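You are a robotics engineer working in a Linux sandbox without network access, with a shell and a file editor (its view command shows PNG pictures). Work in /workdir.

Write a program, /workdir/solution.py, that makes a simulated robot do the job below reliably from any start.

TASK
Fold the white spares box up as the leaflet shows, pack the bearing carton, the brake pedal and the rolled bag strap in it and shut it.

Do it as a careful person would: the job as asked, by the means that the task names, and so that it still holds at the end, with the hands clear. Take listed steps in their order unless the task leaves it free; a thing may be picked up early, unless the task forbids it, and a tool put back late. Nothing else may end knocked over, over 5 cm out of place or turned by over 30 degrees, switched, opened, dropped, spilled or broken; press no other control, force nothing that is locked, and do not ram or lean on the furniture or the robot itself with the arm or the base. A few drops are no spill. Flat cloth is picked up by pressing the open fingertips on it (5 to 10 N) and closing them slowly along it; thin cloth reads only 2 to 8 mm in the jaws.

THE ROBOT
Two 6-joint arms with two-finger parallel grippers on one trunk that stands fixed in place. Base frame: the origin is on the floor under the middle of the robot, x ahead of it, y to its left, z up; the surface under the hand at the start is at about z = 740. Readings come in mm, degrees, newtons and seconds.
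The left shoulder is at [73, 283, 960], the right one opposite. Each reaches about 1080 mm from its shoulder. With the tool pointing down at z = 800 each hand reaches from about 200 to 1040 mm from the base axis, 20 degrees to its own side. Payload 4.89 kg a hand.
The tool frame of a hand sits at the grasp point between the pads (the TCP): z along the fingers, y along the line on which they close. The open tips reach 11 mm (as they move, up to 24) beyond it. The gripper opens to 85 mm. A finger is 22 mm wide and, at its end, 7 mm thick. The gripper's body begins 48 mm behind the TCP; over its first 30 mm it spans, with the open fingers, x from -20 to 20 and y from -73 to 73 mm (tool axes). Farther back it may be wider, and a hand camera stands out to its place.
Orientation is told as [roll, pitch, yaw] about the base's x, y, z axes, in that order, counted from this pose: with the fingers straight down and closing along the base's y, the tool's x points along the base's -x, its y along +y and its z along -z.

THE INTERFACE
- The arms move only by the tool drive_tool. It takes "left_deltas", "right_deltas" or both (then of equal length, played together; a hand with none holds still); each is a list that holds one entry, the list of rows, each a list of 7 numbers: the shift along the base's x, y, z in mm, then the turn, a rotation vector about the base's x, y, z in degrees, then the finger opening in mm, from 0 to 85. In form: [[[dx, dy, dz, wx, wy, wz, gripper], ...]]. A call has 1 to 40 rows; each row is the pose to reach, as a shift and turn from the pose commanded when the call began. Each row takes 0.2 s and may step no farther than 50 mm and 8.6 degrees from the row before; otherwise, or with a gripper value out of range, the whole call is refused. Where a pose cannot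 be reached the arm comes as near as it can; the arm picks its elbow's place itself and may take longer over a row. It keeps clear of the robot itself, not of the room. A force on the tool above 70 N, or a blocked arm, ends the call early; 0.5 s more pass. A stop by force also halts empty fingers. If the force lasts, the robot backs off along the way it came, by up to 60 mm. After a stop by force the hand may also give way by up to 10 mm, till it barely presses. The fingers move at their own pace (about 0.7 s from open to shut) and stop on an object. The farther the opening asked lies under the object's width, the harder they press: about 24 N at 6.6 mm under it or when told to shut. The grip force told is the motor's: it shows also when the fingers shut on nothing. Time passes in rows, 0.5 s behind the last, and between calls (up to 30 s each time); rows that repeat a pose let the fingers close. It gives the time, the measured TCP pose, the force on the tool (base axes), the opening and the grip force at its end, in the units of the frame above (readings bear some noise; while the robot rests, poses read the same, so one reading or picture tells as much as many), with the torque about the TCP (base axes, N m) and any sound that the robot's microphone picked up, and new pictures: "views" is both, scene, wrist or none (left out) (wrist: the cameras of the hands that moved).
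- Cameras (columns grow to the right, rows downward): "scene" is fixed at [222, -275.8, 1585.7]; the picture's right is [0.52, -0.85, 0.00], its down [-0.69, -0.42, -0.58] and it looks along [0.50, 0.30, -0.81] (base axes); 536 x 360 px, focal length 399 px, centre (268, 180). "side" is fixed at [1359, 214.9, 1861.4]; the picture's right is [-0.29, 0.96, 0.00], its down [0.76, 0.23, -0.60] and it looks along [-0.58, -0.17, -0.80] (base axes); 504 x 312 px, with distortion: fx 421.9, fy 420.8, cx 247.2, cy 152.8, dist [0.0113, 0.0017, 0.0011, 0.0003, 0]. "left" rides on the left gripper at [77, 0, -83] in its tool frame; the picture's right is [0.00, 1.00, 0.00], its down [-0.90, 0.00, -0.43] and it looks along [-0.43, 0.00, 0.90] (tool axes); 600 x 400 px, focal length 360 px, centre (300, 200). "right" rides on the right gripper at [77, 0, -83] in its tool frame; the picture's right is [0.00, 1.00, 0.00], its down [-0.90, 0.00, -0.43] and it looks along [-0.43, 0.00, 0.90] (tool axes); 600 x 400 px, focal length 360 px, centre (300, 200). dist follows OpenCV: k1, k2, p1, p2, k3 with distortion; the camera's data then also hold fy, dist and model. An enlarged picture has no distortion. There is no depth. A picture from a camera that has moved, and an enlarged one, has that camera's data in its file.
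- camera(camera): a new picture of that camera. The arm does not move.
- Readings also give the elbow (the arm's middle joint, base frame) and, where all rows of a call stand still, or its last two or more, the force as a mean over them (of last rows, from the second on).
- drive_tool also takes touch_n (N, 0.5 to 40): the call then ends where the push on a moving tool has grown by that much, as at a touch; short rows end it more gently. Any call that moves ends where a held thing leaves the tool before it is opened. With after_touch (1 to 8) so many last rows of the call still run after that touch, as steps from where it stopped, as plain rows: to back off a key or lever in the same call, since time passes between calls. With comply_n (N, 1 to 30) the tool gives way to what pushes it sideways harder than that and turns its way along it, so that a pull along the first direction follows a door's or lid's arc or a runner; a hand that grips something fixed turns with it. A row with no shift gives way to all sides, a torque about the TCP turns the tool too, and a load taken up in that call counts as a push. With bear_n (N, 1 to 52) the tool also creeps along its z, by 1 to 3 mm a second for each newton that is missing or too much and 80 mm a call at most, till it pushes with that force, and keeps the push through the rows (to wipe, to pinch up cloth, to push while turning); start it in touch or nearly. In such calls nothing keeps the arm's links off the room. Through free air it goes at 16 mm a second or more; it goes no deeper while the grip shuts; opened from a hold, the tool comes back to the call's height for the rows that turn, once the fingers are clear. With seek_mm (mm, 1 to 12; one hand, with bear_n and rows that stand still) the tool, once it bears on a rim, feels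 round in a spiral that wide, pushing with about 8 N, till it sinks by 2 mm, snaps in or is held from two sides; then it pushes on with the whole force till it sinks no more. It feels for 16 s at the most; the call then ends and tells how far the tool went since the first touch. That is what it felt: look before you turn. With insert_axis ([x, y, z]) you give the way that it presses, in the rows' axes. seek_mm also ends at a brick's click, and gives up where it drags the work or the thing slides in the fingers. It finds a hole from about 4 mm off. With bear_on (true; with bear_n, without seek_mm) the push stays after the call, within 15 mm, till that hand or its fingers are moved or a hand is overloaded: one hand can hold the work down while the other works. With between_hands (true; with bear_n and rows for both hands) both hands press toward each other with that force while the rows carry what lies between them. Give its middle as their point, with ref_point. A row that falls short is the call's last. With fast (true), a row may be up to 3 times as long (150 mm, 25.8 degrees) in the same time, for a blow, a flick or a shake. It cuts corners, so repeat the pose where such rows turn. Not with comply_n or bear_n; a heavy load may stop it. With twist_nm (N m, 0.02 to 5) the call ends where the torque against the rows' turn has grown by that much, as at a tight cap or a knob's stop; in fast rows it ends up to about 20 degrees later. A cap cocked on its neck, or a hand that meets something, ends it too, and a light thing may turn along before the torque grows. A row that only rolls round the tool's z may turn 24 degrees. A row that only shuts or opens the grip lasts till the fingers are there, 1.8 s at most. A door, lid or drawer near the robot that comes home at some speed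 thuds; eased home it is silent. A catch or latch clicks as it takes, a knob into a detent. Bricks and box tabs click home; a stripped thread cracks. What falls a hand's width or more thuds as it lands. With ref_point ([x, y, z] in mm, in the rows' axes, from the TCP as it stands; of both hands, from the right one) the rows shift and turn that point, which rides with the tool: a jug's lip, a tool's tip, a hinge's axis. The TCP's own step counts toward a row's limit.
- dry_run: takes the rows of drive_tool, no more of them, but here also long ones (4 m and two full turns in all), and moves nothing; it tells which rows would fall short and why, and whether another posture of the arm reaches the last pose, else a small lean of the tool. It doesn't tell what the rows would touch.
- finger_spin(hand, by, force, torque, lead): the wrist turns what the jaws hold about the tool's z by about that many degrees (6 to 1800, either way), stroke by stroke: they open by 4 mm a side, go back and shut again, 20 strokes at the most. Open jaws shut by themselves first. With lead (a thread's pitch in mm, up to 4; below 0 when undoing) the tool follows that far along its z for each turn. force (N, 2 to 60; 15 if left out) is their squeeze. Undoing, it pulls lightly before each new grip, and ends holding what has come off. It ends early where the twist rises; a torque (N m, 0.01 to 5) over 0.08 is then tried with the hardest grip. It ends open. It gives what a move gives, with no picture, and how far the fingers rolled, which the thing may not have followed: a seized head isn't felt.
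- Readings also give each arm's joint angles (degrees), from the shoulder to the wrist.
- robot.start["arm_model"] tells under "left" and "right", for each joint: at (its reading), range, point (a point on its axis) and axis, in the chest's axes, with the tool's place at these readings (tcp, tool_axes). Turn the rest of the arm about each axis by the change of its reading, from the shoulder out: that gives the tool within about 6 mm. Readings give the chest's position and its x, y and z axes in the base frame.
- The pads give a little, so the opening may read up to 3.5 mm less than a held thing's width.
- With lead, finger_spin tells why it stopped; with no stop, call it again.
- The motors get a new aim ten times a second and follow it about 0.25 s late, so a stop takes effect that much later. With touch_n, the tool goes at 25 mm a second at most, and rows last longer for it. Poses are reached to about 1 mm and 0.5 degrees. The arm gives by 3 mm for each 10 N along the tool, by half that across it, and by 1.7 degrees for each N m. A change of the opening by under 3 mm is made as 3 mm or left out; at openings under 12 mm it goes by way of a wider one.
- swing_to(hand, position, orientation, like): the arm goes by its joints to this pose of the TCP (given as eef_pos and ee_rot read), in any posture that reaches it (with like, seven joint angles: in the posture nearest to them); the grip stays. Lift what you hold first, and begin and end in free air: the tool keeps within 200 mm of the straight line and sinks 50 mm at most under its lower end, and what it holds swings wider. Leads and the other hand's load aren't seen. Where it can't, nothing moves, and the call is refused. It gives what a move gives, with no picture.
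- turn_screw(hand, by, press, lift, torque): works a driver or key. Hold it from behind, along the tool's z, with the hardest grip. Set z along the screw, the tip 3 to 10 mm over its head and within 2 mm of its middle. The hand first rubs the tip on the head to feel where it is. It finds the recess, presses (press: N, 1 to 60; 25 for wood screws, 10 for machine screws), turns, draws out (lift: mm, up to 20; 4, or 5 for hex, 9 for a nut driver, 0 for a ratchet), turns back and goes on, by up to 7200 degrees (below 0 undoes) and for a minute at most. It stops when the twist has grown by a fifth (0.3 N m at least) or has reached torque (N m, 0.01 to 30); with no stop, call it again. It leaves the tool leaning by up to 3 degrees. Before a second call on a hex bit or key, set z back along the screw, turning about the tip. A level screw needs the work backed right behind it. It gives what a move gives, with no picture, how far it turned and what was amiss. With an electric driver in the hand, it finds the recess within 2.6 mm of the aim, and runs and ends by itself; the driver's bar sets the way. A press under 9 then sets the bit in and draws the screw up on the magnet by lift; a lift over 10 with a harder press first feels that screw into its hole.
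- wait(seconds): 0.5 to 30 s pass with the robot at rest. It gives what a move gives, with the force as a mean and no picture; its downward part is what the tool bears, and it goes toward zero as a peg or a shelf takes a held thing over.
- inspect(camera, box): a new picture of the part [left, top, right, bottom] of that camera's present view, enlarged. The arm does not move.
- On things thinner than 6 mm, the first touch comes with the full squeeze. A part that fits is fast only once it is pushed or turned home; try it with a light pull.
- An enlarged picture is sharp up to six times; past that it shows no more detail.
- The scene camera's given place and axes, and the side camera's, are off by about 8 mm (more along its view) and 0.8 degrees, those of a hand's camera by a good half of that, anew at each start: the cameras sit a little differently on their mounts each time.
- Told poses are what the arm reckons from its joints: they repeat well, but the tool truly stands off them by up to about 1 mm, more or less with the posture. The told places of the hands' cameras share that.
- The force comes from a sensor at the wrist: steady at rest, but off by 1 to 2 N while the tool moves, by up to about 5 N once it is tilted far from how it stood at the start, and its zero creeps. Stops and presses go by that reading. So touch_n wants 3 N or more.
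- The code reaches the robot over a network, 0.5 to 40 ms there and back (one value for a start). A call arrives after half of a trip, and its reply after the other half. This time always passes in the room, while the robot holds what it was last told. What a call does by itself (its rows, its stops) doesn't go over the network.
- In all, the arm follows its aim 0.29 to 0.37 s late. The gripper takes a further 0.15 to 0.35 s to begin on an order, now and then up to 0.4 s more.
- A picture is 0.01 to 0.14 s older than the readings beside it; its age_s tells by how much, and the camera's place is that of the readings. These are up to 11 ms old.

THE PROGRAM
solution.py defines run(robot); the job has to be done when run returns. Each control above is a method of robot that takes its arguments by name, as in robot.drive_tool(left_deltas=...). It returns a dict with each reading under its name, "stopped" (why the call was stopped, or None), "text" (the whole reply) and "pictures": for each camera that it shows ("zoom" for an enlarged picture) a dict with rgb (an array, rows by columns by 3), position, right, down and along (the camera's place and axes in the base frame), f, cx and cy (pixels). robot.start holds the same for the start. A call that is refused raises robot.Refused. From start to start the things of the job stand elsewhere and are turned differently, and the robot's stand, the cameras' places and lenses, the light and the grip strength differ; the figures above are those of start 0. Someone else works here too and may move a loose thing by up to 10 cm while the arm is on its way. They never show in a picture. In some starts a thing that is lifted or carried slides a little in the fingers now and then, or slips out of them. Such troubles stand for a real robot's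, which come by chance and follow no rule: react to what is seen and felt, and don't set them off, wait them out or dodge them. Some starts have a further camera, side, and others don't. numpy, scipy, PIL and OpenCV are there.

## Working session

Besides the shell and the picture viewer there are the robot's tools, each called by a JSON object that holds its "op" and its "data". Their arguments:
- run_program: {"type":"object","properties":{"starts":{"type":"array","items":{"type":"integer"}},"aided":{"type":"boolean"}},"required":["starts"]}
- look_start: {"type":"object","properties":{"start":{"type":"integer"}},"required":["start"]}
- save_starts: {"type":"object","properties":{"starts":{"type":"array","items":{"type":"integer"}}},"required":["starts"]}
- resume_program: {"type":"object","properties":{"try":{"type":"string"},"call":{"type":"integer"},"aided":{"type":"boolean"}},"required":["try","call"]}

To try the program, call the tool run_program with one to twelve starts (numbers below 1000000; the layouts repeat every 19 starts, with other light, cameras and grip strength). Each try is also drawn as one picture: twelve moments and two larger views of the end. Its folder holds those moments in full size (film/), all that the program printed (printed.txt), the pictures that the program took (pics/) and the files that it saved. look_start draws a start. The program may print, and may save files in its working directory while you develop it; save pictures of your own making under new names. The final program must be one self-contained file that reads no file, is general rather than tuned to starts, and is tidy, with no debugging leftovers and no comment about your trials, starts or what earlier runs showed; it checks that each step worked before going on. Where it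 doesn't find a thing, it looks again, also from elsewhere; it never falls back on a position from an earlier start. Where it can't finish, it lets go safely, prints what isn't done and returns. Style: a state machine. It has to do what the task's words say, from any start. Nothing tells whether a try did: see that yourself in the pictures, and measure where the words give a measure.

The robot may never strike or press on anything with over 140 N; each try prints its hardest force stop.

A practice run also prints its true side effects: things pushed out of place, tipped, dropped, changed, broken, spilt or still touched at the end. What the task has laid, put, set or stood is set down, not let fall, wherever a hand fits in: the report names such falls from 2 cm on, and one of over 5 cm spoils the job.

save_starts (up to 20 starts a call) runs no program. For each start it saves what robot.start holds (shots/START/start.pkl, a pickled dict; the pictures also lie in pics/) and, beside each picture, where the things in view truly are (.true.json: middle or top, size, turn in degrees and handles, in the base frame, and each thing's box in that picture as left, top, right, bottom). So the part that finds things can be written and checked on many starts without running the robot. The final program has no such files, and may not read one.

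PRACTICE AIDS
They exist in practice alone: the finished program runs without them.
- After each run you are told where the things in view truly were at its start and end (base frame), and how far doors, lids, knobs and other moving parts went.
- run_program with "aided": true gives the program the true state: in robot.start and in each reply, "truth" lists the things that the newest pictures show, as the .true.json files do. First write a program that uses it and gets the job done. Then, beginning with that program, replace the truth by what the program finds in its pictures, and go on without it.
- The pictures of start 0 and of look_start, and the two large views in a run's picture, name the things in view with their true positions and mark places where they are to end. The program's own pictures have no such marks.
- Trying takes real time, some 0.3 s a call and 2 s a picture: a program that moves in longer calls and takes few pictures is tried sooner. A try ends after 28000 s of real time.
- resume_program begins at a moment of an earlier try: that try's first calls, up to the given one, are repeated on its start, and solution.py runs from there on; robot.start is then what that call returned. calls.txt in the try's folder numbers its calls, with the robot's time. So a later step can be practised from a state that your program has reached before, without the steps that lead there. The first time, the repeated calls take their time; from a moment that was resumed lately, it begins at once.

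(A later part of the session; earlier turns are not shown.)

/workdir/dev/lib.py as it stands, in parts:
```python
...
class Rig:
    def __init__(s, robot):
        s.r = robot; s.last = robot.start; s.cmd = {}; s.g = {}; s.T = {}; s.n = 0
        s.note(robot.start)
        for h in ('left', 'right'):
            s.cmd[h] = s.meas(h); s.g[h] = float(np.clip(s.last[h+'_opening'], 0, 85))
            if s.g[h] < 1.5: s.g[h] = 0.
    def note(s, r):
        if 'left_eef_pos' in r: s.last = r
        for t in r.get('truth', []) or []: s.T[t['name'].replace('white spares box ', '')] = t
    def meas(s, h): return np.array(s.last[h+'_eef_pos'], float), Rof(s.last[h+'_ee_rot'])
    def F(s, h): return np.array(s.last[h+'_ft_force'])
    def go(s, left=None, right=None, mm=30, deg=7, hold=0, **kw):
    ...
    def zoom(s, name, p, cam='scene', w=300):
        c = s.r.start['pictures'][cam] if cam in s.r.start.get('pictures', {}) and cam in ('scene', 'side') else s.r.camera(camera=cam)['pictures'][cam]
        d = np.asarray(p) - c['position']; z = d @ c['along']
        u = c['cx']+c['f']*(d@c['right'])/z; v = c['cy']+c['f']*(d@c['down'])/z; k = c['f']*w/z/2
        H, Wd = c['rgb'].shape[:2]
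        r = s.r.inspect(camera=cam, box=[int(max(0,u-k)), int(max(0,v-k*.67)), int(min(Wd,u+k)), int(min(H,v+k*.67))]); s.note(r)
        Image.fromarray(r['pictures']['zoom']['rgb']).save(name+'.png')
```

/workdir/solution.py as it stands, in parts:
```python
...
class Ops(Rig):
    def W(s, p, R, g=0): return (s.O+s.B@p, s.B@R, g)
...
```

```bash
cd /workdir && mkdir -p dev/old && mv dev/e?.py dev/lib.py dev/ops.py dev/old/ && cat > dev/core.py <<'E'
import numpy as np, cv2, pickle, time
from PIL import Image
from scipy.spatial.transform import Rotation
np.set_printoptions(precision=1, suppress=True, linewidth=200)
HANDS = ('left', 'right')
X, Y, Z = np.eye(3)
TIP = 23.8
DOWN = np.diag([-1., 1., -1.])
def vec(*a): return np.array(a, float)
def sin(d): return np.sin(np.radians(d))
def cos(d): return np.cos(np.radians(d))
def heading(d): return vec(cos(d), sin(d), 0)
def turn(w): return Rotation.from_rotvec(w, degrees=True).as_matrix()
def rotvec(R): return Rotation.from_matrix(R).as_rotvec(degrees=True)
def wrap(d, period=360): return (d + period/2) % period - period/2
def tip_rise(g): return TIP - 24.1 + 57 - np.sqrt(57**2 - (g/2 - 6.3)**2)
def aim(p, cam, toward=0, lean=0, grip=0):
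    """x y z of the shut fingertips, camera side, lean (x, y), opening"""
    return vec(*p, cam, lean*cos(toward), lean*sin(toward), grip)
def axes(q): return turn(vec(-q[5], q[4], 0)) @ turn(Z*(q[3] - 180)) @ DOWN
def tcp(q): return q[:3] - TIP*axes(q)[:, 2]
def shifted(q, d=(0, 0, 0), grip=None):
    q = q.copy(); q[:3] += d
    if grip is not None: q[6] = grip
    return q
FINGER = np.array([(a*x, y, h) for x, y, h in ((8, 0, 0), (8, 6, 0), (11, 6, 3), (7, 11, 6.5), (7, 12.5, 11)) for a in (1, -1)])
def foremost(q, d):
    P = np.vstack([FINGER*(1, s, -1) + (0, s*q[6]/2, -tip_rise(q[6])) for s in (1, -1)]) @ axes(q).T
    h = P @ d; w = np.exp((h - h.max())/.2)
    return w @ P/w.sum()
def touching(q, point, d):
    q = q.copy(); q[:3] = point - foremost(q, d); return q
def standing(q, z):
    q = q.copy(); q[2] = z - foremost(q, -Z)[2]; return q

class Rig:
    def __init__(s, robot):
        s.r = robot; s.T = {}; s.note(robot.start)
        s.cmd = {h: s.meas(h) for h in HANDS}
        for h in HANDS:
            if s.cmd[h][6] < 1.5: s.cmd[h][6] = 0
        s.O = vec(0, 0, 740); s.yaw = 0
    def note(s, r):
        if 'left_eef_pos' in r: s.last = r
        for t in r.get('truth', []) or []: s.T[t['name'].replace('white spares box ', '')] = t
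        return r
    def meas(s, h):
        R = Rotation.from_euler('xyz', s.last[h+'_ee_rot'], degrees=True).as_matrix() @ DOWN
        up = -R[:, 2]; k = np.hypot(*up[:2]); lean = up[:2]/max(k, 1e-9)*np.degrees(np.arctan2(k, up[2]))
        x = (turn(vec(lean[1], -lean[0], 0)) @ R)[:, 0]
        mid = 160 if h == 'left' else 200
        cam = mid + wrap(np.degrees(np.arctan2(x[1], x[0])) - mid)
        return vec(*(s.last[h+'_eef_pos'] + TIP*R[:, 2]), cam, *lean, np.clip(s.last[h+'_opening'], 0, 85))
    def F(s, h): return turn(-Z*s.yaw) @ s.last[h+'_ft_force']
    def world(s, q):
        B = turn(Z*s.yaw); return vec(*(s.O + B @ q[:3]), q[3] + s.yaw, *(B[:2, :2] @ q[4:6]), q[6])
    def local(s, q):
        B = turn(-Z*s.yaw); return vec(*(B @ (q[:3] - s.O)), q[3] - s.yaw, *(B[:2, :2] @ q[4:6]), q[6])
    def here(s, h): return s.local(s.cmd[h])
    def go(s, W, mm=30, deg=7, hold=0, **kw):
        for h in W:
            m = s.meas(h)
            if np.linalg.norm(s.F(h)) < 2 and np.linalg.norm(m[:3]-s.cmd[h][:3]) > 2.5:
                print('   resync', h, m-s.cmd[h]); s.cmd[h][:6] = m[:6]
        rows = {h: [s.cmd[h]] for h in W}
        for i in range(len(next(iter(W.values())))):
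            k = 1
            for h in W:
                d = W[h][i] - rows[h][-1]; a = np.linalg.norm(d[3:6])
                k = max(k, np.linalg.norm(d[:3])/mm, a/deg)
            k = int(np.ceil(k - 1e-6))
            for h in W: rows[h] += list(np.linspace(rows[h][-1], W[h][i], k+1)[1:])
        rows = {h: r[1:] + r[-1:]*hold for h, r in rows.items()}
        for a in range(0, len(next(iter(rows.values()))), 40):
            args = {h+'_deltas': [[[*map(float, tcp(q)-tcp(s.cmd[h])), *map(float, rotvec(axes(q) @ axes(s.cmd[h]).T)), float(w)] for q in rows[h][a:a+40] for w in [q[6]]]] for h in W}
            r = s.note(s.r.drive_tool(**args, **kw))
            for h in W: s.cmd[h] = rows[h][a:a+40][-1].copy()
            for ln in r['text'].split('\n'):
                if 'sound' in ln.lower() or 'short' in ln.lower(): print('   >>', ln[:200])
            if r['stopped']:
                print('   STOP', r['stopped'][:150])
                for h in HANDS: s.cmd[h][:6] = s.meas(h)[:6]
                break
        return r
    def mv(s, h, L, **kw): return s.go({h: [s.world(q) for q in L]}, **kw)
    def wait(s, t):
        while t > 0: s.note(s.r.wait(seconds=min(t, 30))); t -= 30
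    def look(s, cams=('scene', 'side')):
        for c in cams: s.note(s.r.camera(camera=c))
    def frame(s):
        b = s.T['white spares box']; s.O = vec(b['centre'][0], b['centre'][1], 740); s.yaw = b['yaw']
    def P(s, *p): return s.O + turn(Z*s.yaw) @ vec(*p)
    def st(s, tag=''):
        print(tag, 't=%.0f' % s.last['t'], *[' '.join(f"{h[0]}:{s.local(s.meas(h))[:3]}F{s.F(h)}o{s.last[h+'_opening']:.1f}".split()) for h in HANDS if s.meas(h)[2] < 900])
    def ang(s, tag='', look=True):
        if look: s.look(('side',))
        b = s.T['white spares box']
        print('   ', tag, 'box', turn(-Z*s.yaw) @ (b['centre']-s.O), b['yaw'], b['tilt'], ' '.join(''.join(w[0] for w in k.split())+'=%.0f' % t['now'] for k, t in sorted(s.T.items()) if 'now' in t and abs(t['now']) > .5))
    def zoom(s, name, p, cam='scene', w=300):
        c = s.r.camera(camera=cam)['pictures'][cam]
        d = s.P(*p) - c['position']; z = d @ c['along']
        u = c['cx']+c['f']*(d@c['right'])/z; v = c['cy']+c['f']*(d@c['down'])/z; k = c['f']*w/z/2
        H, Wd = c['rgb'].shape[:2]
        r = s.note(s.r.inspect(camera=cam, box=[int(max(0,u-k)), int(max(0,v-k*.67)), int(min(Wd,u+k)), int(min(H,v+k*.67))]))
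        Image.fromarray(r['pictures']['zoom']['rgb']).save(name+'.png')
E
cat > dev/ops.py <<'E'
class Ops(Rig):
    def up(s, h, z=130):
        q = s.here(h)
        if q[2] < z: s.mv(h, [shifted(q, Z*(z-q[2]))])
    def over(s, h, q, z=110, **kw):
        """travel at height z to above q, then down to q"""
        a = s.here(h); L = []
        if a[2] < z: L.append(shifted(a, Z*(z-a[2])))
        s.mv(h, L+[shifted(q, Z*(max(z, q[2])-q[2])), q], mm=40, deg=8, **kw)
    def park(s, h):
        s.up(h); s.go({h: [aim((560, 330 if h == 'left' else -330, 960), 180)]}, mm=45, deg=8)
    def hold(s, h, q, press=19, z=3):
        q = standing(q, z)
        s.over(h, shifted(q, Z*4))
        s.mv(h, [shifted(q, -Z*press)], mm=4, hold=1); s.st('hold')
    def pick(s, h, t, cam):
        q = aim((t['centre'][0], t['centre'][1], 743), cam, grip=62)
        s.over(h, s.local(q)); s.mv(h, [shifted(s.here(h), grip=0)], hold=1); s.st('grip')
    def place(s, h, q, z):
        s.over(h, shifted(q, Z*3, 0), z)
        s.mv(h, [shifted(q, grip=0)], mm=3); s.st('set')
        s.mv(h, [shifted(q, grip=52)], hold=1); s.up(h)
    def stage1(s, h, c, a, L, cam, top=85):
        u = heading(a); half = 6
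        at = lambda r, t: aim(c + u*(half + r*cos(t) + 1.5*sin(t)) + Z*(1.5 - 1.5*cos(t) + r*sin(t)), cam)
        s.over(h, shifted(at(L+6, 0), Z*4))
        s.mv(h, [shifted(at(L+6, 0), -Z)], mm=3)
        r = L-5
        for i in range(4):
            s.mv(h, [shifted(at(r, 0), -Z)], mm=3)
            f = s.F(h) @ u
            if f > 12: break
            r -= min(4, (15-f)/2.3)
        s.st('r=%.1f' % r)
        s.mv(h, [at(r, t) for t in np.arange(5, top+1, 5)]); s.st('lifted')
        s.mv(h, [at(r+12, top)], mm=4)
    def stage2(s, h, c, a, L, cam, top, r=33, lean=30, wait=0):
        u = heading(a); c = c + Z*1.5
        def arc(t):
            n = u*sin(t) - Z*cos(t)
            return touching(aim(c, cam, a, lean*np.clip((170-t)/70, 0, 1)), c + r*(u*cos(t) + Z*sin(t)) + 1.5*n, -n if t > 86 else -u)
        q = standing(touching(aim(c, cam, a, lean), c + u*(L+6), -u), 2)
        s.mv(h, [shifted(q, Z*45), q], mm=15, deg=8)
        s.mv(h, [shifted(q, -u*(L+6-r*.85))] + [arc(t) for t in np.linspace(35, top, 12)], mm=8, hold=1); s.st('over'); s.ang()
        s.wait(wait)
        s.mv(h, [arc(t) for t in np.linspace(top, 75, 7)], mm=10); s.up(h, 80)
    def ear(s, h, sx, sy, cam, top=155, r=38):
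        c = vec(91.4*sx, 63.3*sy, 0); e0 = Y*sy; e1 = -X*sx
        arc = lambda t, z=10: aim(c + r*(e0*cos(t) + e1*sin(t)) + 14.5*(e0*sin(t) - e1*cos(t)) + Z*z, cam)
        s.over(h, arc(-20), 80)
        s.mv(h, [arc(t) for t in np.linspace(-10, top, 16)], hold=1); s.st('ear')
        s.mv(h, [arc(t) for t in np.linspace(top, 65, 7)] + [arc(65, 80)], mm=20)
E
cat > dev/mk.sh <<'E'
#!/bin/bash
cd /workdir; cat dev/core.py dev/ops.py "$@" > solution.py
E
cat > dev/e1.py <<'E'
def run(robot):
    s = Ops(robot); s.frame(); s.ang()
    s.pick('right', s.T['rolled bag strap'], 225)
    s.place('right', s.local(aim((720, -270, 743), 225)), 40)
    s.park('right')
    # drag
    q = standing(aim((0, 0, 0), 225, grip=85), 3)
    s.over('left', shifted(q, Z*3)); s.mv('left', [shifted(q, -Z*5)], mm=3, hold=1); s.st('press')
    w = s.cmd['left'].copy(); w[:2] = (727, 98); w[3] += -45 - s.yaw
    s.go({'left': [w]}, mm=10, deg=4); s.st('dragged'); s.ang()
    s.up('left'); s.look(); s.frame(); s.ang()
E
dev/mk.sh dev/e1.py
```

```text
(no output)
```

{"op": "run_program", "data": {"starts": [1], "aided": true}}

```text
start 1: the program ran to its end; ended at 52 s after 19 calls; force stops 0; side effects: none; picture: runs/013_start1/film.png
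truly, at the start (base frame, mm): white spares box middle [728.0, 69.0, 741.0], turned -124.0 degrees; bearing carton middle [509.0, -62.0, 749.0], turned -163.0 degrees; white spares box inside top [730.0, 68.0, 743.0], turned -124.0 degrees; brake pedal middle [621.0, -195.0, 748.0], turned 21.0 degrees; rolled bag strap middle [897.0, 262.0, 749.0], turned 11.0 degrees; white spares box left front ear middle [715.0, 215.0, 741.0], turned to -0.0 degrees (shut 90.0, open 0.0); white spares box right back ear middle [739.0, -75.0, 741.0], turned to 0.0 degrees (shut 90.0, open 0.0); white spares box right side middle [665.0, -26.0, 741.0], turned to 0.0 degrees (shut 90.0, open 0.0); white spares box right front ear middle [589.0, 25.0, 741.0], turned to -0.0 degrees (shut 90.0, open 0.0); white spares box inner wall middle [611.0, 147.0, 741.0], turned to 0.0 degrees (shut 90.0, open 0.0); white spares box right lid wing middle [817.0, -115.0, 741.0], turned to 0.0 degrees (shut 90.0, open 0.0); white spares box wall top middle [633.0, 133.0, 741.0], turned to -0.0 degrees (shut 90.0, open 0.0); white spares box left side middle [792.0, 164.0, 741.0], turned to 0.0 degrees (shut 90.0, open 0.0); white spares box front wall middle [654.0, 119.0, 741.0], turned to -0.0 degrees (shut 90.0, open 0.0); white spares box back wall middle [803.0, 20.0, 741.0], turned to -0.0 degrees (shut 90.0, open 0.0); white spares box lid middle [873.0, -27.0, 741.0], turned to -0.0 degrees (shut 90.0, open 0.0)
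truly, at the end (base frame, mm): white spares box middle [732.0, 70.0, 741.0], turned -121.0 degrees; bearing carton middle [509.0, -62.0, 749.0], turned -163.0 degrees; white spares box inside top [733.0, 69.0, 743.0], turned -121.0 degrees; brake pedal middle [621.0, -195.0, 748.0], turned 21.0 degrees; rolled bag strap middle [897.0, 262.0, 749.0], turned 11.0 degrees; white spares box front wall middle [655.0, 116.0, 742.0], turned to 0.0 degrees (shut 90.0, open 0.0); white spares box left side middle [790.0, 168.0, 742.0], turned to 0.0 degrees (shut 90.0, open 0.0); white spares box wall top middle [633.0, 129.0, 742.0], turned to -0.0 degrees (shut 90.0, open 0.0); white spares box back wall middle [808.0, 25.0, 741.0], turned to 0.0 degrees (shut 90.0, open 0.0); white spares box left front ear middle [711.0, 215.0, 742.0], turned to 0.0 degrees (shut 90.0, open 0.0); white spares box inner wall middle [611.0, 142.0, 742.0], turned to -0.0 degrees (shut 90.0, open 0.0); white spares box right side middle [673.0, -28.0, 742.0], turned to 0.0 degrees (shut 90.0, open 0.0); white spares box left back ear middle [866.0, 123.0, 742.0], turned to 0.0 degrees (shut 90.0, open 0.0); white spares box right front ear middle [594.0, 19.0, 742.0], turned to 0.0 degrees (shut 90.0, open 0.0); white spares box right back ear middle [750.0, -73.0, 742.0], turned to 0.0 degrees (shut 90.0, open 0.0); white spares box lid middle [880.0, -18.0, 742.0], turned to -0.0 degrees (shut 90.0, open 0.0)
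truly, parts that move: white spares box left front ear turns from 90 (shut) to 0 (open) degrees: -0 at the start, -0 to -0 on the way, 0 at the end; white spares box right back ear turns from 90 (shut) to 0 (open) degrees: 0 at the start, 0 to 0 on the way, 0 at the end; white spares box right side turns from 90 (shut) to 0 (open) degrees: 0 at the start, 0 to 0 on the way, 0 at the end; white spares box right front ear turns from 90 (shut) to 0 (open) degrees: -0 at the start, -0 to -0 on the way, 0 at the end; white spares box inner wall turns from 90 (shut) to 0 (open) degrees: 0 at the start, 0 to 0 on the way, -0 at the end; white spares box right lid wing turns from 90 (shut) to 0 (open) degrees: 0 at the start, 0 to 0 on the way, 0 at the end; white spares box wall top turns from 90 (shut) to 0 (open) degrees: -0 at the start, -0 to -0 on the way, -0 at the end; white spares box left side turns from 90 (shut) to 0 (open) degrees: 0 at the start, 0 to 0 on the way, 0 at the end
     box [0. 0. 1.] -124.0 0 
   >> right hand out of reach, approached as far as the arm can: row 10 (row 10: joint 3 at its end (1 is at the shoulder); short by 37.0 mm and 3.0 degrees)
   resync right [-102.  -159.   154.9  -15.7   -0.3   -0.1    7.1]
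   >> right hand out of reach, approached as far as the arm can: row 1 (row 1: joint 3 at its end (1 is at the shoulder); short by 23.0 mm and 1.0 degrees)
grip t=4 r:[-67.3 36.4 155.2]F[ 0.6 0.3 -0.1]o55.1
   resync right [-101.2 -157.6  152.2  -15.7   -0.4   -0.1   55.1]
   >> right hand out of reach, approached as far as the arm can: row 1 (row 1: joint 3 at its end (1 is at the shoulder); short by 34.0 mm and 2.0 degrees)
   resync right [ 76.1 376.2 147.4 -15.1  -0.5  -0.2   0. ]
set t=36 r:[284.9 183.3 2.4]F[-0.1 -0.3 0.3]o0.0
press t=46 l:[ -0.1 0.1 -10.4]F[-0.3 -2.5 7.8]o85.6
dragged t=50 l:[-22.8 -15.9 -10.7]F[0.2 0.5 7.3]o85.6
     box [-3.1  2.8  1. ] -121.0 0 
     box [0. 0. 1.] -121.0 0
```

```bash
cd /workdir
cat >> dev/ops.py <<'E'
    def drag(s, pl, pr, O, yaw):
        Q = {'left': standing(aim((*pl, 0), 90+20-s.yaw, 90-s.yaw, 10), 3), 'right': standing(aim((*pr, 0), 270-20-s.yaw, -90-s.yaw, 10), 3)}
        W = {h: s.world(q) for h, q in Q.items()}
        s.go({h: [shifted(W[h], Z*120), shifted(W[h], Z*3)] for h in HANDS}, mm=40, deg=8)
        s.go({h: [shifted(W[h], -Z*4)] for h in HANDS}, mm=3, hold=1); s.st('press')
        P = {h: [] for h in HANDS}
        for t in np.linspace(0, 1, 21)[1:]:
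            B = turn(Z*(s.yaw + t*(yaw-s.yaw))); o = s.O + t*(vec(*O, 740)-s.O)
            for h in HANDS:
                w = W[h].copy(); w[:3] = o + B @ Q[h][:3] - Z*4; P[h].append(w)
        s.go(P, mm=10); s.st('dragged')
        s.go({h: [shifted(s.cmd[h], Z*120)] for h in HANDS})
E
cat > dev/e1.py <<'E'
def run(robot):
    s = Ops(robot); s.frame(); s.ang()
    s.pick('right', s.T['brake pedal'], 201-s.yaw*0)
    s.place('right', s.local(aim((765, -310, 743), 225)), 40)
    s.pick('right', s.T['bearing carton'], 197)
    s.place('right', s.local(aim((700, -265, 743), 225)), 40)
    s.drag((-110, 0), (110, 0), (575, -15), -55); s.look(); s.ang(); s.frame()
    s.hold('left', aim((-40, 0, 0), 180, 180, 20))
    s.stage1('right', vec(91.4, 0, 0), 0, 45.3, 270)
    s.stage2('right', vec(91.4, 0, 0), 0, 45.3, 270, 146, wait=75)
    s.over('left', aim((-160, 0, 100), 270)); s.look(); s.ang(); s.frame()
    s.hold('right', aim((25, 0, 0), 360, 0, 20))
    s.stage1('left', vec(-91.4, 0, 0), 180, 45.3, 270)
    s.stage2('left', vec(-91.4, 0, 0), 180, 45.3, 270, 146, wait=75); s.ang()
    s.ear('left', -1, 1, 180); s.ear('left', -1, -1, 180)
    s.over('right', aim((160, 0, 100), 360)); s.look(); s.ang(); s.frame()
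    s.hold('left', aim((-25, 0, 0), 180, 180, 20))
    s.ear('right', 1, 1, 360); s.ear('right', 1, -1, 360); s.ang()
    s.zoom('a', (0, 0, 20), 'scene', 350)
E
dev/mk.sh dev/e1.py
```

```text
(no output)
```

{"op": "run_program", "data": {"starts": [1], "aided": true}}

```text
start 1: the program ran to its end; ended at 290 s after 78 calls; force stops 0; side effects: spares is still touched; picture: runs/014_start1/film.png
truly, at the start (base frame, mm): white spares box middle [728.0, 69.0, 741.0], turned -124.0 degrees; bearing carton middle [509.0, -62.0, 749.0], turned -163.0 degrees; white spares box inside top [730.0, 68.0, 743.0], turned -124.0 degrees; brake pedal middle [621.0, -195.0, 748.0], turned 21.0 degrees; rolled bag strap middle [897.0, 262.0, 749.0], turned 11.0 degrees; white spares box left front ear middle [715.0, 215.0, 741.0], turned to -0.0 degrees (shut 90.0, open 0.0); white spares box right back ear middle [739.0, -75.0, 741.0], turned to 0.0 degrees (shut 90.0, open 0.0); white spares box right side middle [665.0, -26.0, 741.0], turned to 0.0 degrees (shut 90.0, open 0.0); white spares box right front ear middle [589.0, 25.0, 741.0], turned to -0.0 degrees (shut 90.0, open 0.0); white spares box inner wall middle [611.0, 147.0, 741.0], turned to 0.0 degrees (shut 90.0, open 0.0); white spares box right lid wing middle [817.0, -115.0, 741.0], turned to 0.0 degrees (shut 90.0, open 0.0); white spares box wall top middle [633.0, 133.0, 741.0], turned to -0.0 degrees (shut 90.0, open 0.0); white spares box left side middle [792.0, 164.0, 741.0], turned to 0.0 degrees (shut 90.0, open 0.0); white spares box front wall middle [654.0, 119.0, 741.0], turned to -0.0 degrees (shut 90.0, open 0.0); white spares box back wall middle [803.0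, 20.0, 741.0], turned to -0.0 degrees (shut 90.0, open 0.0); white spares box lid middle [873.0, -27.0, 741.0], turned to -0.0 degrees (shut 90.0, open 0.0)
truly, at the end (base frame, mm): white spares box middle [615.0, 13.0, 741.0], turned -81.0 degrees; bearing carton middle [700.0, -265.0, 749.0], turned -135.0 degrees; white spares box inside top [617.0, 14.0, 743.0], turned -81.0 degrees; brake pedal middle [765.0, -309.0, 748.0], turned 45.0 degrees; rolled bag strap middle [897.0, 262.0, 749.0], turned 11.0 degrees; white spares box left side middle [601.0, 107.0, 764.0], turned to 80.8 degrees (shut 90.0, open 0.0); white spares box left front ear middle [536.0, 70.0, 768.0], turned to 77.2 degrees (shut 90.0, open 0.0); white spares box left back ear middle [672.0, 93.0, 768.0], turned to 79.5 degrees (shut 90.0, open 0.0); white spares box right front ear middle [557.0, -64.0, 768.0], turned to 77.8 degrees (shut 90.0, open 0.0); white spares box front wall middle [527.0, 0.0, 741.0], turned to 0.0 degrees (shut 90.0, open 0.0); white spares box back wall middle [704.0, 27.0, 741.0], turned to 0.2 degrees (shut 90.0, open 0.0); white spares box wall top middle [502.0, -4.0, 742.0], turned to 0.0 degrees (shut 90.0, open 0.0); white spares box right back ear middle [694.0, -46.0, 768.0], turned to 78.1 degrees (shut 90.0, open 0.0); white spares box right side middle [630.0, -81.0, 764.0], turned to 80.5 degrees (shut 90.0, open 0.0); white spares box inner wall middle [476.0, -8.0, 742.0], turned to -0.0 degrees (shut 90.0, open 0.0); white spares box lid middle [787.0, 40.0, 742.0], turned to -0.1 degrees (shut 90.0, open 0.0)
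truly, parts that move: white spares box left front ear turns from 90 (shut) to 0 (open) degrees: -0 at the start, -9.7 to 149.4 on the way, 77.2 at the end; white spares box right back ear turns from 90 (shut) to 0 (open) degrees: 0 at the start, -9.4 to 151.6 on the way, 78.1 at the end; white spares box right side turns from 90 (shut) to 0 (open) degrees: 0 at the start, -0.1 to 138.9 on the way, 80.5 at the end; white spares box right front ear turns from 90 (shut) to 0 (open) degrees: -0 at the start, -9.4 to 150.6 on the way, 77.8 at the end; white spares box inner wall turns from 90 (shut) to 0 (open) degrees: 0 at the start, 0 to 0 on the way, -0 at the end; white spares box right lid wing turns from 90 (shut) to 0 (open) degrees: 0 at the start, 0 to 0 on the way, 0 at the end; white spares box wall top turns from 90 (shut) to 0 (open) degrees: -0 at the start, -0 to 0.1 on the way, 0 at the end; white spares box left side turns from 90 (shut) to 0 (open) degrees: 0 at the start, 0 to 139 on the way, 80.8 at the end
     box [0. 0. 1.] -124.0 0 
grip t=4 r:[278.8 58.7 3.2]F[0.2 0. 0. ]o36.5
set t=7 r:[292.8 242.6 3.3]F[ 0.3 0.2 -0.2]o36.5
grip t=15 r:[ 230.9 -108.5 3.2]F[ 0.4 0.1 -0.1]o40.0
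set t=18 r:[292.5 163.5 3.2]F[ 0.5 -0.2 0.8]o40.0
press t=26 l:[-109.9 -0.2 4.4]F[ 0.5 -1. 7.9]o0.0 r:[109.7 -0.1 4.5]F[ 2. -1.2 8.6]o0.0
dragged t=34 l:[ 113.8 -181.3 4.4]F[-4.8 0.7 7. ]o0.0 r:[193.1 24.2 4.2]F[-1.4 3.5 8.4]o0.0
     box [111.  -66.2   2. ] -81.0 0 
hold t=40 l:[-40. 0.1 5.8]F[ -3.3 -10.5 44.7]o0.0 r:[121.3 7.4 121.2]F[ 0.1 -0.6 0.2]o0.0
r=38.4 t=47 l:[-39.9 0.4 5.8]F[-3.7 -9.1 44.2]o0.0 r:[141.3 0. -0.1]F[14.7 -2.9 4.7]o0.0
lifted t=51 l:[-40.1 0.5 5.8]F[-3.6 -8.5 43.9]o0.0 r:[103.1 0.1 40.4]F[3. 0.3 3.3]o0.0
over t=58 l:[-39.8 0.9 5.7]F[-3.3 -8. 44. ]o0.0 r:[72.3 0.8 23.1]F[ 6.2 -1.1 5.7]o0.0
     box [0.2 1.  1. ] -81.0 0 rbe=-6 rfe=-6 rs=138
     box [0.2 1.  1. ] -81.0 0 rbe=-1 rfe=-1 rs=83
hold t=148 l:[-160. -2.1 100.4]F[0.3 0.1 0.2]o0.0 r:[24.4 0.7 5.8]F[ 2.2 -12.3 43.6]o0.0
r=39.0 t=154 l:[-142.1 0.4 -0.2]F[-15.6 -0.7 6.3]o0.0 r:[24.4 1.1 5.8]F[ 2.2 -10.5 43.3]o0.0
lifted t=158 l:[-103.2 -0.3 40.3]F[-3.8 0.5 2.5]o0.0 r:[24.8 1.6 6. ]F[ 1.7 -9.2 43. ]o0.0
over t=166 l:[-73. 0.2 22.5]F[-8.2 -1.1 4.8]o0.0 r:[24.8 2. 6. ]F[ 2.2 -7.4 42.9]o0.0
     box [0.2 1.  1. ] -81.0 0 lbe=-6 lfe=-7 ls=138 rbe=-1 rfe=-1 rs=83
     box [0.5 3.  1. ] -81.0 0 lbe=-1 ls=83 rbe=-1 rfe=-1 rs=83
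ear t=253 l:[-62. 35.2 9.7]F[0.5 0.7 0.1]o0.0 r:[25.5 3.6 6. ]F[ 2.7 -3.1 41.8]o0.0
ear t=262 l:[-61.9 -34.9 9.7]F[ 0.8 -0.3 0.6]o0.0 r:[25.5 3.6 6. ]F[ 2.3 -2.5 41.7]o0.0
     box [0.3 2.  1. ] -81.0 0 lbe=80 lfe=77 ls=81 rbe=-1 rfe=-1 rs=83
hold t=272 l:[-24.7 -0. 5.7]F[ -3.3 -10. 44.3]o0.0 r:[159.3 -2.5 100.6]F[ 0.6 -0.7 0.3]o0.0
ear t=278 l:[-24.6 0.4 5.7]F[-3.1 -8.7 43.7]o0.0 r:[62.1 34.8 9.9]F[-0.5 0.4 0. ]o0.0
ear t=287 l:[-24.6 0.8 5.8]F[-2.6 -7.9 43.3]o0.0 r:[ 62. -35. 9.3]F[-0.5 -0.8 0.1]o0.0
     box [1.1 0.8 1. ] -81.0 0 lbe=80 lfe=77 ls=81 rbe=78 rfe=78 rs=80
```

```bash
cd /workdir
cat >> dev/ops.py <<'E'
    def chain(s, t1, t2, r, lean, grip=0, cam=360):
        e = lambda t: vec(0, -cos(t), sin(t)); t = t1 + t2; n = vec(0, -sin(t), -cos(t))
        return touching(aim((0, 0, 0), cam, -90, lean, grip), vec(0, -66.6, 1.5) + 45.1*e(t1) + r*e(t) + 1.5*n, -n)
E
cat > dev/e2.py <<'E'
def run(robot):
    s = Ops(robot); s.look(); s.frame()
    s.hold('left', aim((0, 25, 0), 90, 90, 20), press=16)
    s.stage1('right', vec(0, -115, 0), -90, 47, 360, top=55); s.ang('stage1')
    q = s.chain(0, 35, 36, 40)
    s.mv('right', [shifted(q, vec(0, -30, 25)), standing(shifted(q, vec(0, -30, 0)), 3)], mm=15, deg=8); s.ang('rest')
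    s.mv('right', [q, s.chain(15, 42, 34, 40), s.chain(30, 42, 33, 38)], mm=6); s.st('30'); s.ang()
    s.mv('right', [s.chain(t, 42, 33, 38-(t-30)*.5) for t in (40, 50, 60)], mm=6); s.st('60'); s.ang()
    s.mv('right', [s.chain(t, 42, 33, 38-(t-30)*.5) for t in (70, 80, 90)], mm=6); s.st('90'); s.ang()
    s.wait(10)
    q = s.chain(60, 35, 30, 0, 27)
    s.mv('right', [shifted(q, grip=0), q], mm=8, hold=2); s.st('open'); s.ang()
    s.mv('right', [s.chain(t, 42, 28, 0, 27) for t in (70, 80, 90)], mm=6); s.st('90'); s.ang()
    s.mv('right', [s.chain(90, t, 28, 0, 27) for t in (50, 60, 70, 80)]+[aim((0, -57.5, 48), 360, grip=27)], mm=6); s.st('flat'); s.ang()
    s.zoom('a', (0, -50, 40), 'scene', 250)
    for z in (38, 26, 14):
        s.mv('right', [aim((0, -57.5, z), 360, grip=27)], mm=4); s.st('z%d' % z); s.ang()
    s.zoom('b', (0, -50, 40), 'scene', 250)
    s.mv('right', [aim((0, -60.3, 14), 360, grip=18)], hold=2); s.st('18'); s.ang()
    s.mv('right', [aim((0, -63.3, 14), 360, grip=0)], hold=4); s.st('shut'); s.ang()
    s.zoom('c', (0, -50, 40), 'scene', 250)
    s.mv('right', [aim((0, -60, 14), 360, grip=30)], hold=3); s.st('open'); s.ang()
E
dev/mk.sh dev/e2.py
```

```text
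(no output)
```

{"op": "resume_program", "data": {"try": "014_start1", "call": 78, "aided": true}}

```text
start 1: the program ran to its end; ended at 345 s after 46 calls; force stops 1, the hardest at 76 N; side effects: spares is still touched; picture: runs/015_start1/film.png
truly, at the start (base frame, mm): white spares box middle [728.0, 69.0, 741.0], turned -124.0 degrees; bearing carton middle [509.0, -62.0, 749.0], turned -163.0 degrees; white spares box inside top [730.0, 68.0, 743.0], turned -124.0 degrees; brake pedal middle [621.0, -195.0, 748.0], turned 21.0 degrees; rolled bag strap middle [897.0, 262.0, 749.0], turned 11.0 degrees; white spares box left front ear middle [715.0, 215.0, 741.0], turned to -0.0 degrees (shut 90.0, open 0.0); white spares box right back ear middle [739.0, -75.0, 741.0], turned to 0.0 degrees (shut 90.0, open 0.0); white spares box right side middle [665.0, -26.0, 741.0], turned to 0.0 degrees (shut 90.0, open 0.0); white spares box right front ear middle [589.0, 25.0, 741.0], turned to -0.0 degrees (shut 90.0, open 0.0); white spares box inner wall middle [611.0, 147.0, 741.0], turned to 0.0 degrees (shut 90.0, open 0.0); white spares box right lid wing middle [817.0, -115.0, 741.0], turned to 0.0 degrees (shut 90.0, open 0.0); white spares box wall top middle [633.0, 133.0, 741.0], turned to -0.0 degrees (shut 90.0, open 0.0); white spares box left side middle [792.0, 164.0, 741.0], turned to 0.0 degrees (shut 90.0, open 0.0); white spares box front wall middle [654.0, 119.0, 741.0], turned to -0.0 degrees (shut 90.0, open 0.0); white spares box back wall middle [803.0, 20.0, 741.0], turned to -0.0 degrees (shut 90.0, open 0.0); white spares box lid middle [873.0, -27.0, 741.0], turned to -0.0 degrees (shut 90.0, open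 0.0)
truly, at the end (base frame, mm): white spares box middle [637.0, 16.0, 741.0], turned -81.0 degrees; bearing carton middle [700.0, -265.0, 749.0], turned -135.0 degrees; white spares box inside top [638.0, 16.0, 743.0], turned -81.0 degrees; brake pedal middle [765.0, -309.0, 748.0], turned 45.0 degrees; rolled bag strap middle [897.0, 262.0, 749.0], turned 11.0 degrees; white spares box front wall middle [549.0, 3.0, 742.0], turned to 0.0 degrees (shut 90.0, open 0.0); white spares box wall top middle [523.0, -1.0, 742.0], turned to 0.2 degrees (shut 90.0, open 0.0); white spares box inner wall middle [498.0, -5.0, 742.0], turned to 0.4 degrees (shut 90.0, open 0.0); white spares box left front ear middle [558.0, 72.0, 768.0], turned to 77.0 degrees (shut 90.0, open 0.0); white spares box right front ear middle [578.0, -61.0, 768.0], turned to 77.6 degrees (shut 90.0, open 0.0); white spares box back wall middle [725.0, 29.0, 741.0], turned to 0.0 degrees (shut 90.0, open 0.0); white spares box right back ear middle [715.0, -44.0, 768.0], turned to 77.8 degrees (shut 90.0, open 0.0); white spares box left back ear middle [693.0, 96.0, 768.0], turned to 79.3 degrees (shut 90.0, open 0.0); white spares box right side middle [651.0, -78.0, 764.0], turned to 80.4 degrees (shut 90.0, open 0.0); white spares box left side middle [622.0, 110.0, 764.0], turned to 80.8 degrees (shut 90.0, open 0.0); white spares box lid middle [808.0, 42.0, 741.0], turned to -0.0 degrees (shut 90.0, open 0.0)
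truly, parts that move: white spares box left front ear turns from 90 (shut) to 0 (open) degrees: -0 at the start, -9.7 to 149.4 on the way, 77 at the end; white spares box right back ear turns from 90 (shut) to 0 (open) degrees: 0 at the start, -9.4 to 151.6 on the way, 77.8 at the end; white spares box right side turns from 90 (shut) to 0 (open) degrees: 0 at the start, -0.1 to 138.9 on the way, 80.4 at the end; white spares box right front ear turns from 90 (shut) to 0 (open) degrees: -0 at the start, -9.4 to 150.6 on the way, 77.6 at the end; white spares box inner wall turns from 90 (shut) to 0 (open) degrees: 0 at the start, 0 to 5.6 on the way, 0.4 at the end; white spares box right lid wing turns from 90 (shut) to 0 (open) degrees: 0 at the start, 0 to 0 on the way, 0 at the end; white spares box wall top turns from 90 (shut) to 0 (open) degrees: -0 at the start, -0 to 6.3 on the way, 0.2 at the end; white spares box left side turns from 90 (shut) to 0 (open) degrees: 0 at the start, 0 to 139 on the way, 80.8 at the end
t hand): the force on the tool passed its limit at 76 N (the readings are from after the stop); the commanded pose is now the mea
hold t=296 l:[ 0.2 26.4 6.5]F[-2. -0.4 6.6]o0.0 r:[ 61.5 -92.7 79.1]F[ 0.3 -0.6 0.4]o0.0
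r=27.4 t=304 l:[ 0.5 27.9 6.1]F[-1.5 3. 6.5]o0.0 r:[ 0.1 -154.5 0. ]F[ 0.2 -7.3 1.5]o0.0
lifted t=307 l:[ 0.5 28. 6.2]F[-1.3 3.3 6.4]o0.0 r:[ 0.1 -140.6 22.5]F[-0.2 -6.8 0.7]o0.0
    stage1 box [ 0.5 22.2  1. ] -81.0 0 lbe=79 lfe=77 ls=81 rbe=78 rfe=78 rs=80
    rest box [ 0.5 22.2  1. ] -81.0 0 lbe=79 lfe=77 ls=81 rbe=78 rfe=78 rs=80
30 t=314 l:[ 0.4 27.4 6.2]F[-1.3 2. 6.9]o0.0 r:[ -0.3 -121.1 42. ]F[ 0.1 -0.9 -0.7]o0.0
     box [ 0.5 22.2  1. ] -81.0 0 lbe=79 lfe=77 ls=81 rbe=78 rfe=78 rs=80
60 t=316 l:[ 0.5 27.4 6.2]F[-1.7 2. 6.5]o0.0 r:[ -0.5 -91.3 64.6]F[ 0.1 -0.8 -0.1]o0.0
     box [ 0.5 22.2  1. ] -81.0 0 lbe=79 lfe=77 ls=81 rbe=78 rfe=78 rs=80
90 t=319 l:[ 0.5 27.3 6.2]F[-1.3 1.6 6.9]o0.0 r:[ 0.1 -52. 72. ]F[ 0.3 -0.9 0.3]o0.0
     box [ 0.5 22.2  1. ] -81.0 0 lbe=79 lfe=77 ls=81 rbe=78 rfe=78 rs=80
open t=333 l:[ 0.4 27.2 6.3]F[-1.5 1.6 6.9]o0.0 r:[ -0.2 -114.1 60.1]F[ 0.2 -0.1 0.2]o26.7
     box [ 0.5 22.2  1. ] -81.0 0 lbe=79 lfe=77 ls=81 rbe=78 rfe=78 rs=80
90 t=335 l:[ 0.4 27.2 6.3]F[-1.4 1.4 7.1]o0.0 r:[ -0.6 -69. 68.1]F[-0.5 -0.4 0.3]o26.7
     box [ 0.5 22.2  1. ] -81.0 0 lbe=79 lfe=77 ls=81 rbe=78 rfe=78 rs=80
flat t=337 l:[ 0.4 27.2 6.3]F[-1.4 1.4 7.1]o0.0 r:[ 0.1 -57.1 48.6]F[-0.5 -0.4 0.3]o26.7
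     box [ 0.5 22.2  1. ] -81.0 0 lbe=79 lfe=77 ls=81 rbe=78 rfe=78 rs=80
z38 t=338 l:[ 0.4 27.2 6.3]F[-1.5 1.5 7.3]o0.0 r:[ -0.1 -57.7 38.5]F[ 0.2 -0.5 0.4]o26.7
     box [ 0.5 22.2  1. ] -81.0 0 lbe=79 lfe=77 ls=81 rbe=78 rfe=78 rs=80
z26 t=340 l:[ 0.4 27.2 6.3]F[-1.6 1.3 7.2]o0.0 r:[ 0. -57.9 26.8]F[ 0. -0.4 0.5]o26.7
     box [ 0.5 22.2  1. ] -81.0 0 lbe=79 lfe=77 ls=81 rbe=78 rfe=78 rs=80
z14 t=341 l:[ 0.4 27.2 6.3]F[-1.1 1.7 7. ]o0.0 r:[ 0.1 -58.1 14.5]F[ 0.6 -0.4 0.2]o26.7
     box [ 0.5 22.2  1. ] -81.0 0 lbe=79 lfe=77 ls=81 rbe=78 rfe=78 rs=80
18 t=342 l:[ 0.4 27.2 6.3]F[-1.3 1.6 7.3]o0.0 r:[ -0.3 -59.9 14.9]F[ 0.1 0.2 -0.3]o18.1
     box [ 0.5 22.2  1. ] -81.0 0 lbe=79 lfe=77 ls=81 rbe=78 rfe=78 rs=80
shut t=344 l:[ 0.4 27.1 6.3]F[-1.1 1.3 6.9]o0.0 r:[ -0.2 -63.2 14.9]F[-0.4 0.1 0.2]o0.0
     box [ 0.5 22.2  1. ] -81.0 0 lbe=79 lfe=77 ls=81 rbe=78 rfe=78 rs=80
open t=345 l:[ 0.4 27.1 6.3]F[-1.2 1.3 6.9]o0.0 r:[ -0.1 -60.4 14.7]F[ 0.1 -0.4 0.2]o30.0
     box [ 0.5 22.2  1. ] -81.0 0 lbe=79 lfe=77 ls=81 rbe=78 rfe=78 rs=80
```

```bash
cd /workdir && head -5 runs/015_start1/printed.txt | cut -c1-400; sed -n 76,90p runs/015_start1/calls.txt; ls runs/015_start1/film
```

```text
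   STOP stopped in row 5 (left hand): the force on the tool passed its limit at 76 N (the readings are from after the stop); the commanded pose is now the mea
hold t=296 l:[ 0.2 26.4 6.5]F[-2. -0.4 6.6]o0.0 r:[ 61.5 -92.7 79.1]F[ 0.3 -0.6 0.4]o0.0
r=27.4 t=304 l:[ 0.5 27.9 6.1]F[-1.5 3. 6.5]o0.0 r:[ 0.1 -154.5 0. ]F[ 0.2 -7.3 1.5]o0.0
lifted t=307 l:[ 0.5 28. 6.2]F[-1.3 3.3 6.4]o0.0 r:[ 0.1 -140.6 22.5]F[-0.2 -6.8 0.7]o0.0
    stage1 box [ 0.5 22.2  1. ] -81.0 0 lbe=79 lfe=77 ls=81 rbe=78 rfe=78 rs=80
76 290.1 s camera
77 290.1 s camera
78 290.1 s inspect
79 290.2 s camera
80 290.2 s camera
81 294.4 s drive_tool
82 295.9 s drive_tool
83 298.8 s drive_tool
84 299.8 s drive_tool
85 301.2 s drive_tool
86 302.3 s drive_tool
87 303.3 s drive_tool
88 304.3 s drive_tool
89 307.2 s drive_tool
90 308.4 s drive_tool
00_0s.png
01_20s.png
02_34s.png
03_52s.png
04_89s.png
05_142s.png
06_160s.png
07_242s.png
08_270s.png
09_307s.png
10_337s.png
11_345s.png
```

View /workdir/runs/015_start1/film.png

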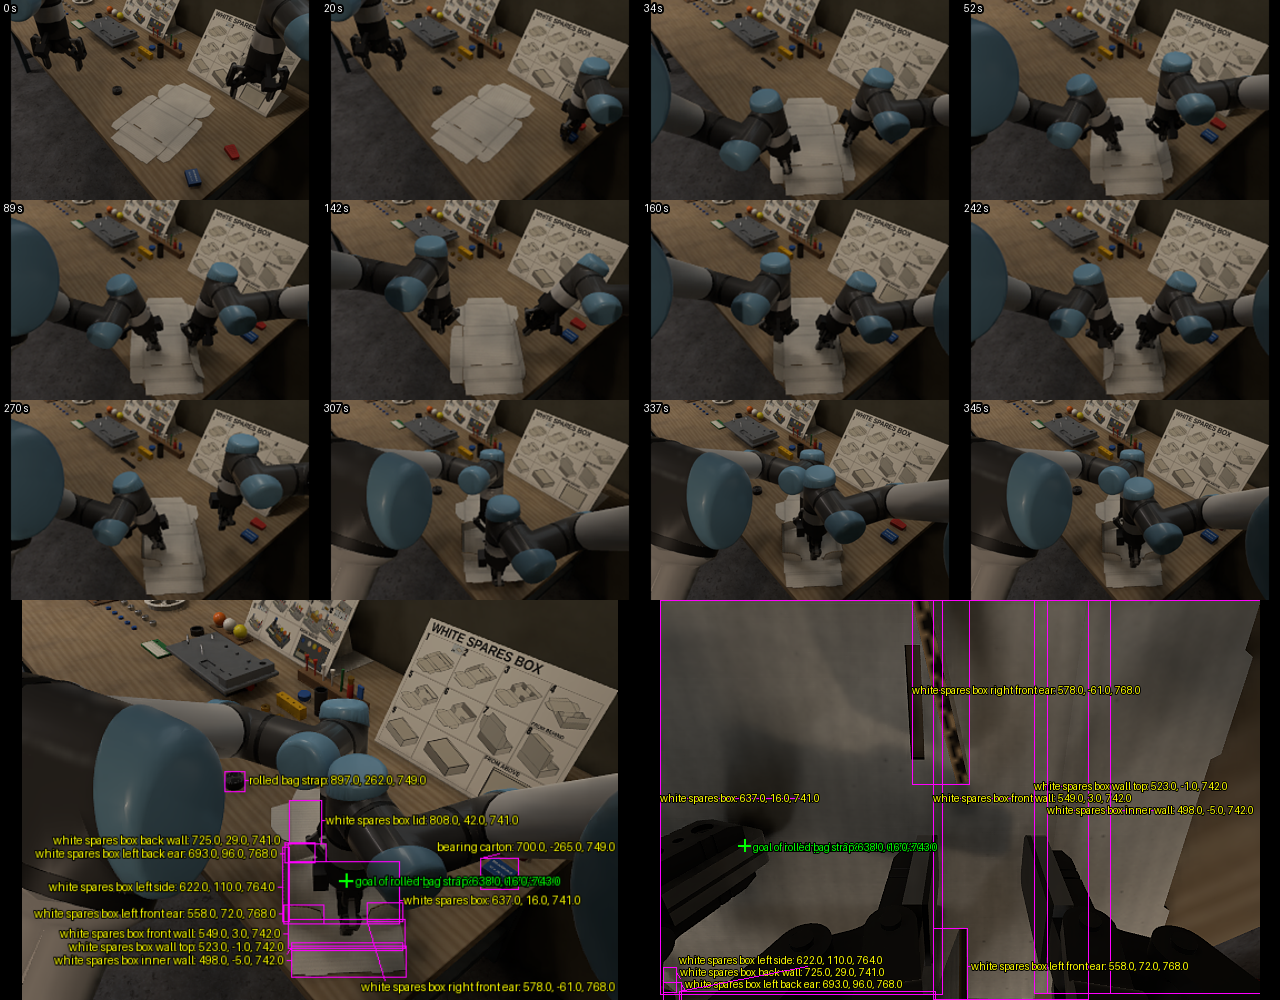

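```bash
cd /workdir
python3 - <<'E'
p='/workdir/dev/core.py'; t=open(p).read()
t=t.replace("""        s.O = vec(0, 0, 740); s.yaw = 0
""","""        s.O = vec(0, 0, 740); s.yaw = 0
        for h in HANDS:
            if s.F(h)[2] > 8:
                s.go({h: [shifted(s.cmd[h], Z*30)]}); s.cmd[h][:6] = s.meas(h)[:6]
""")
open(p,'w').write(t)
E
dev/mk.sh dev/e2.py
```

```text
(no output)
```

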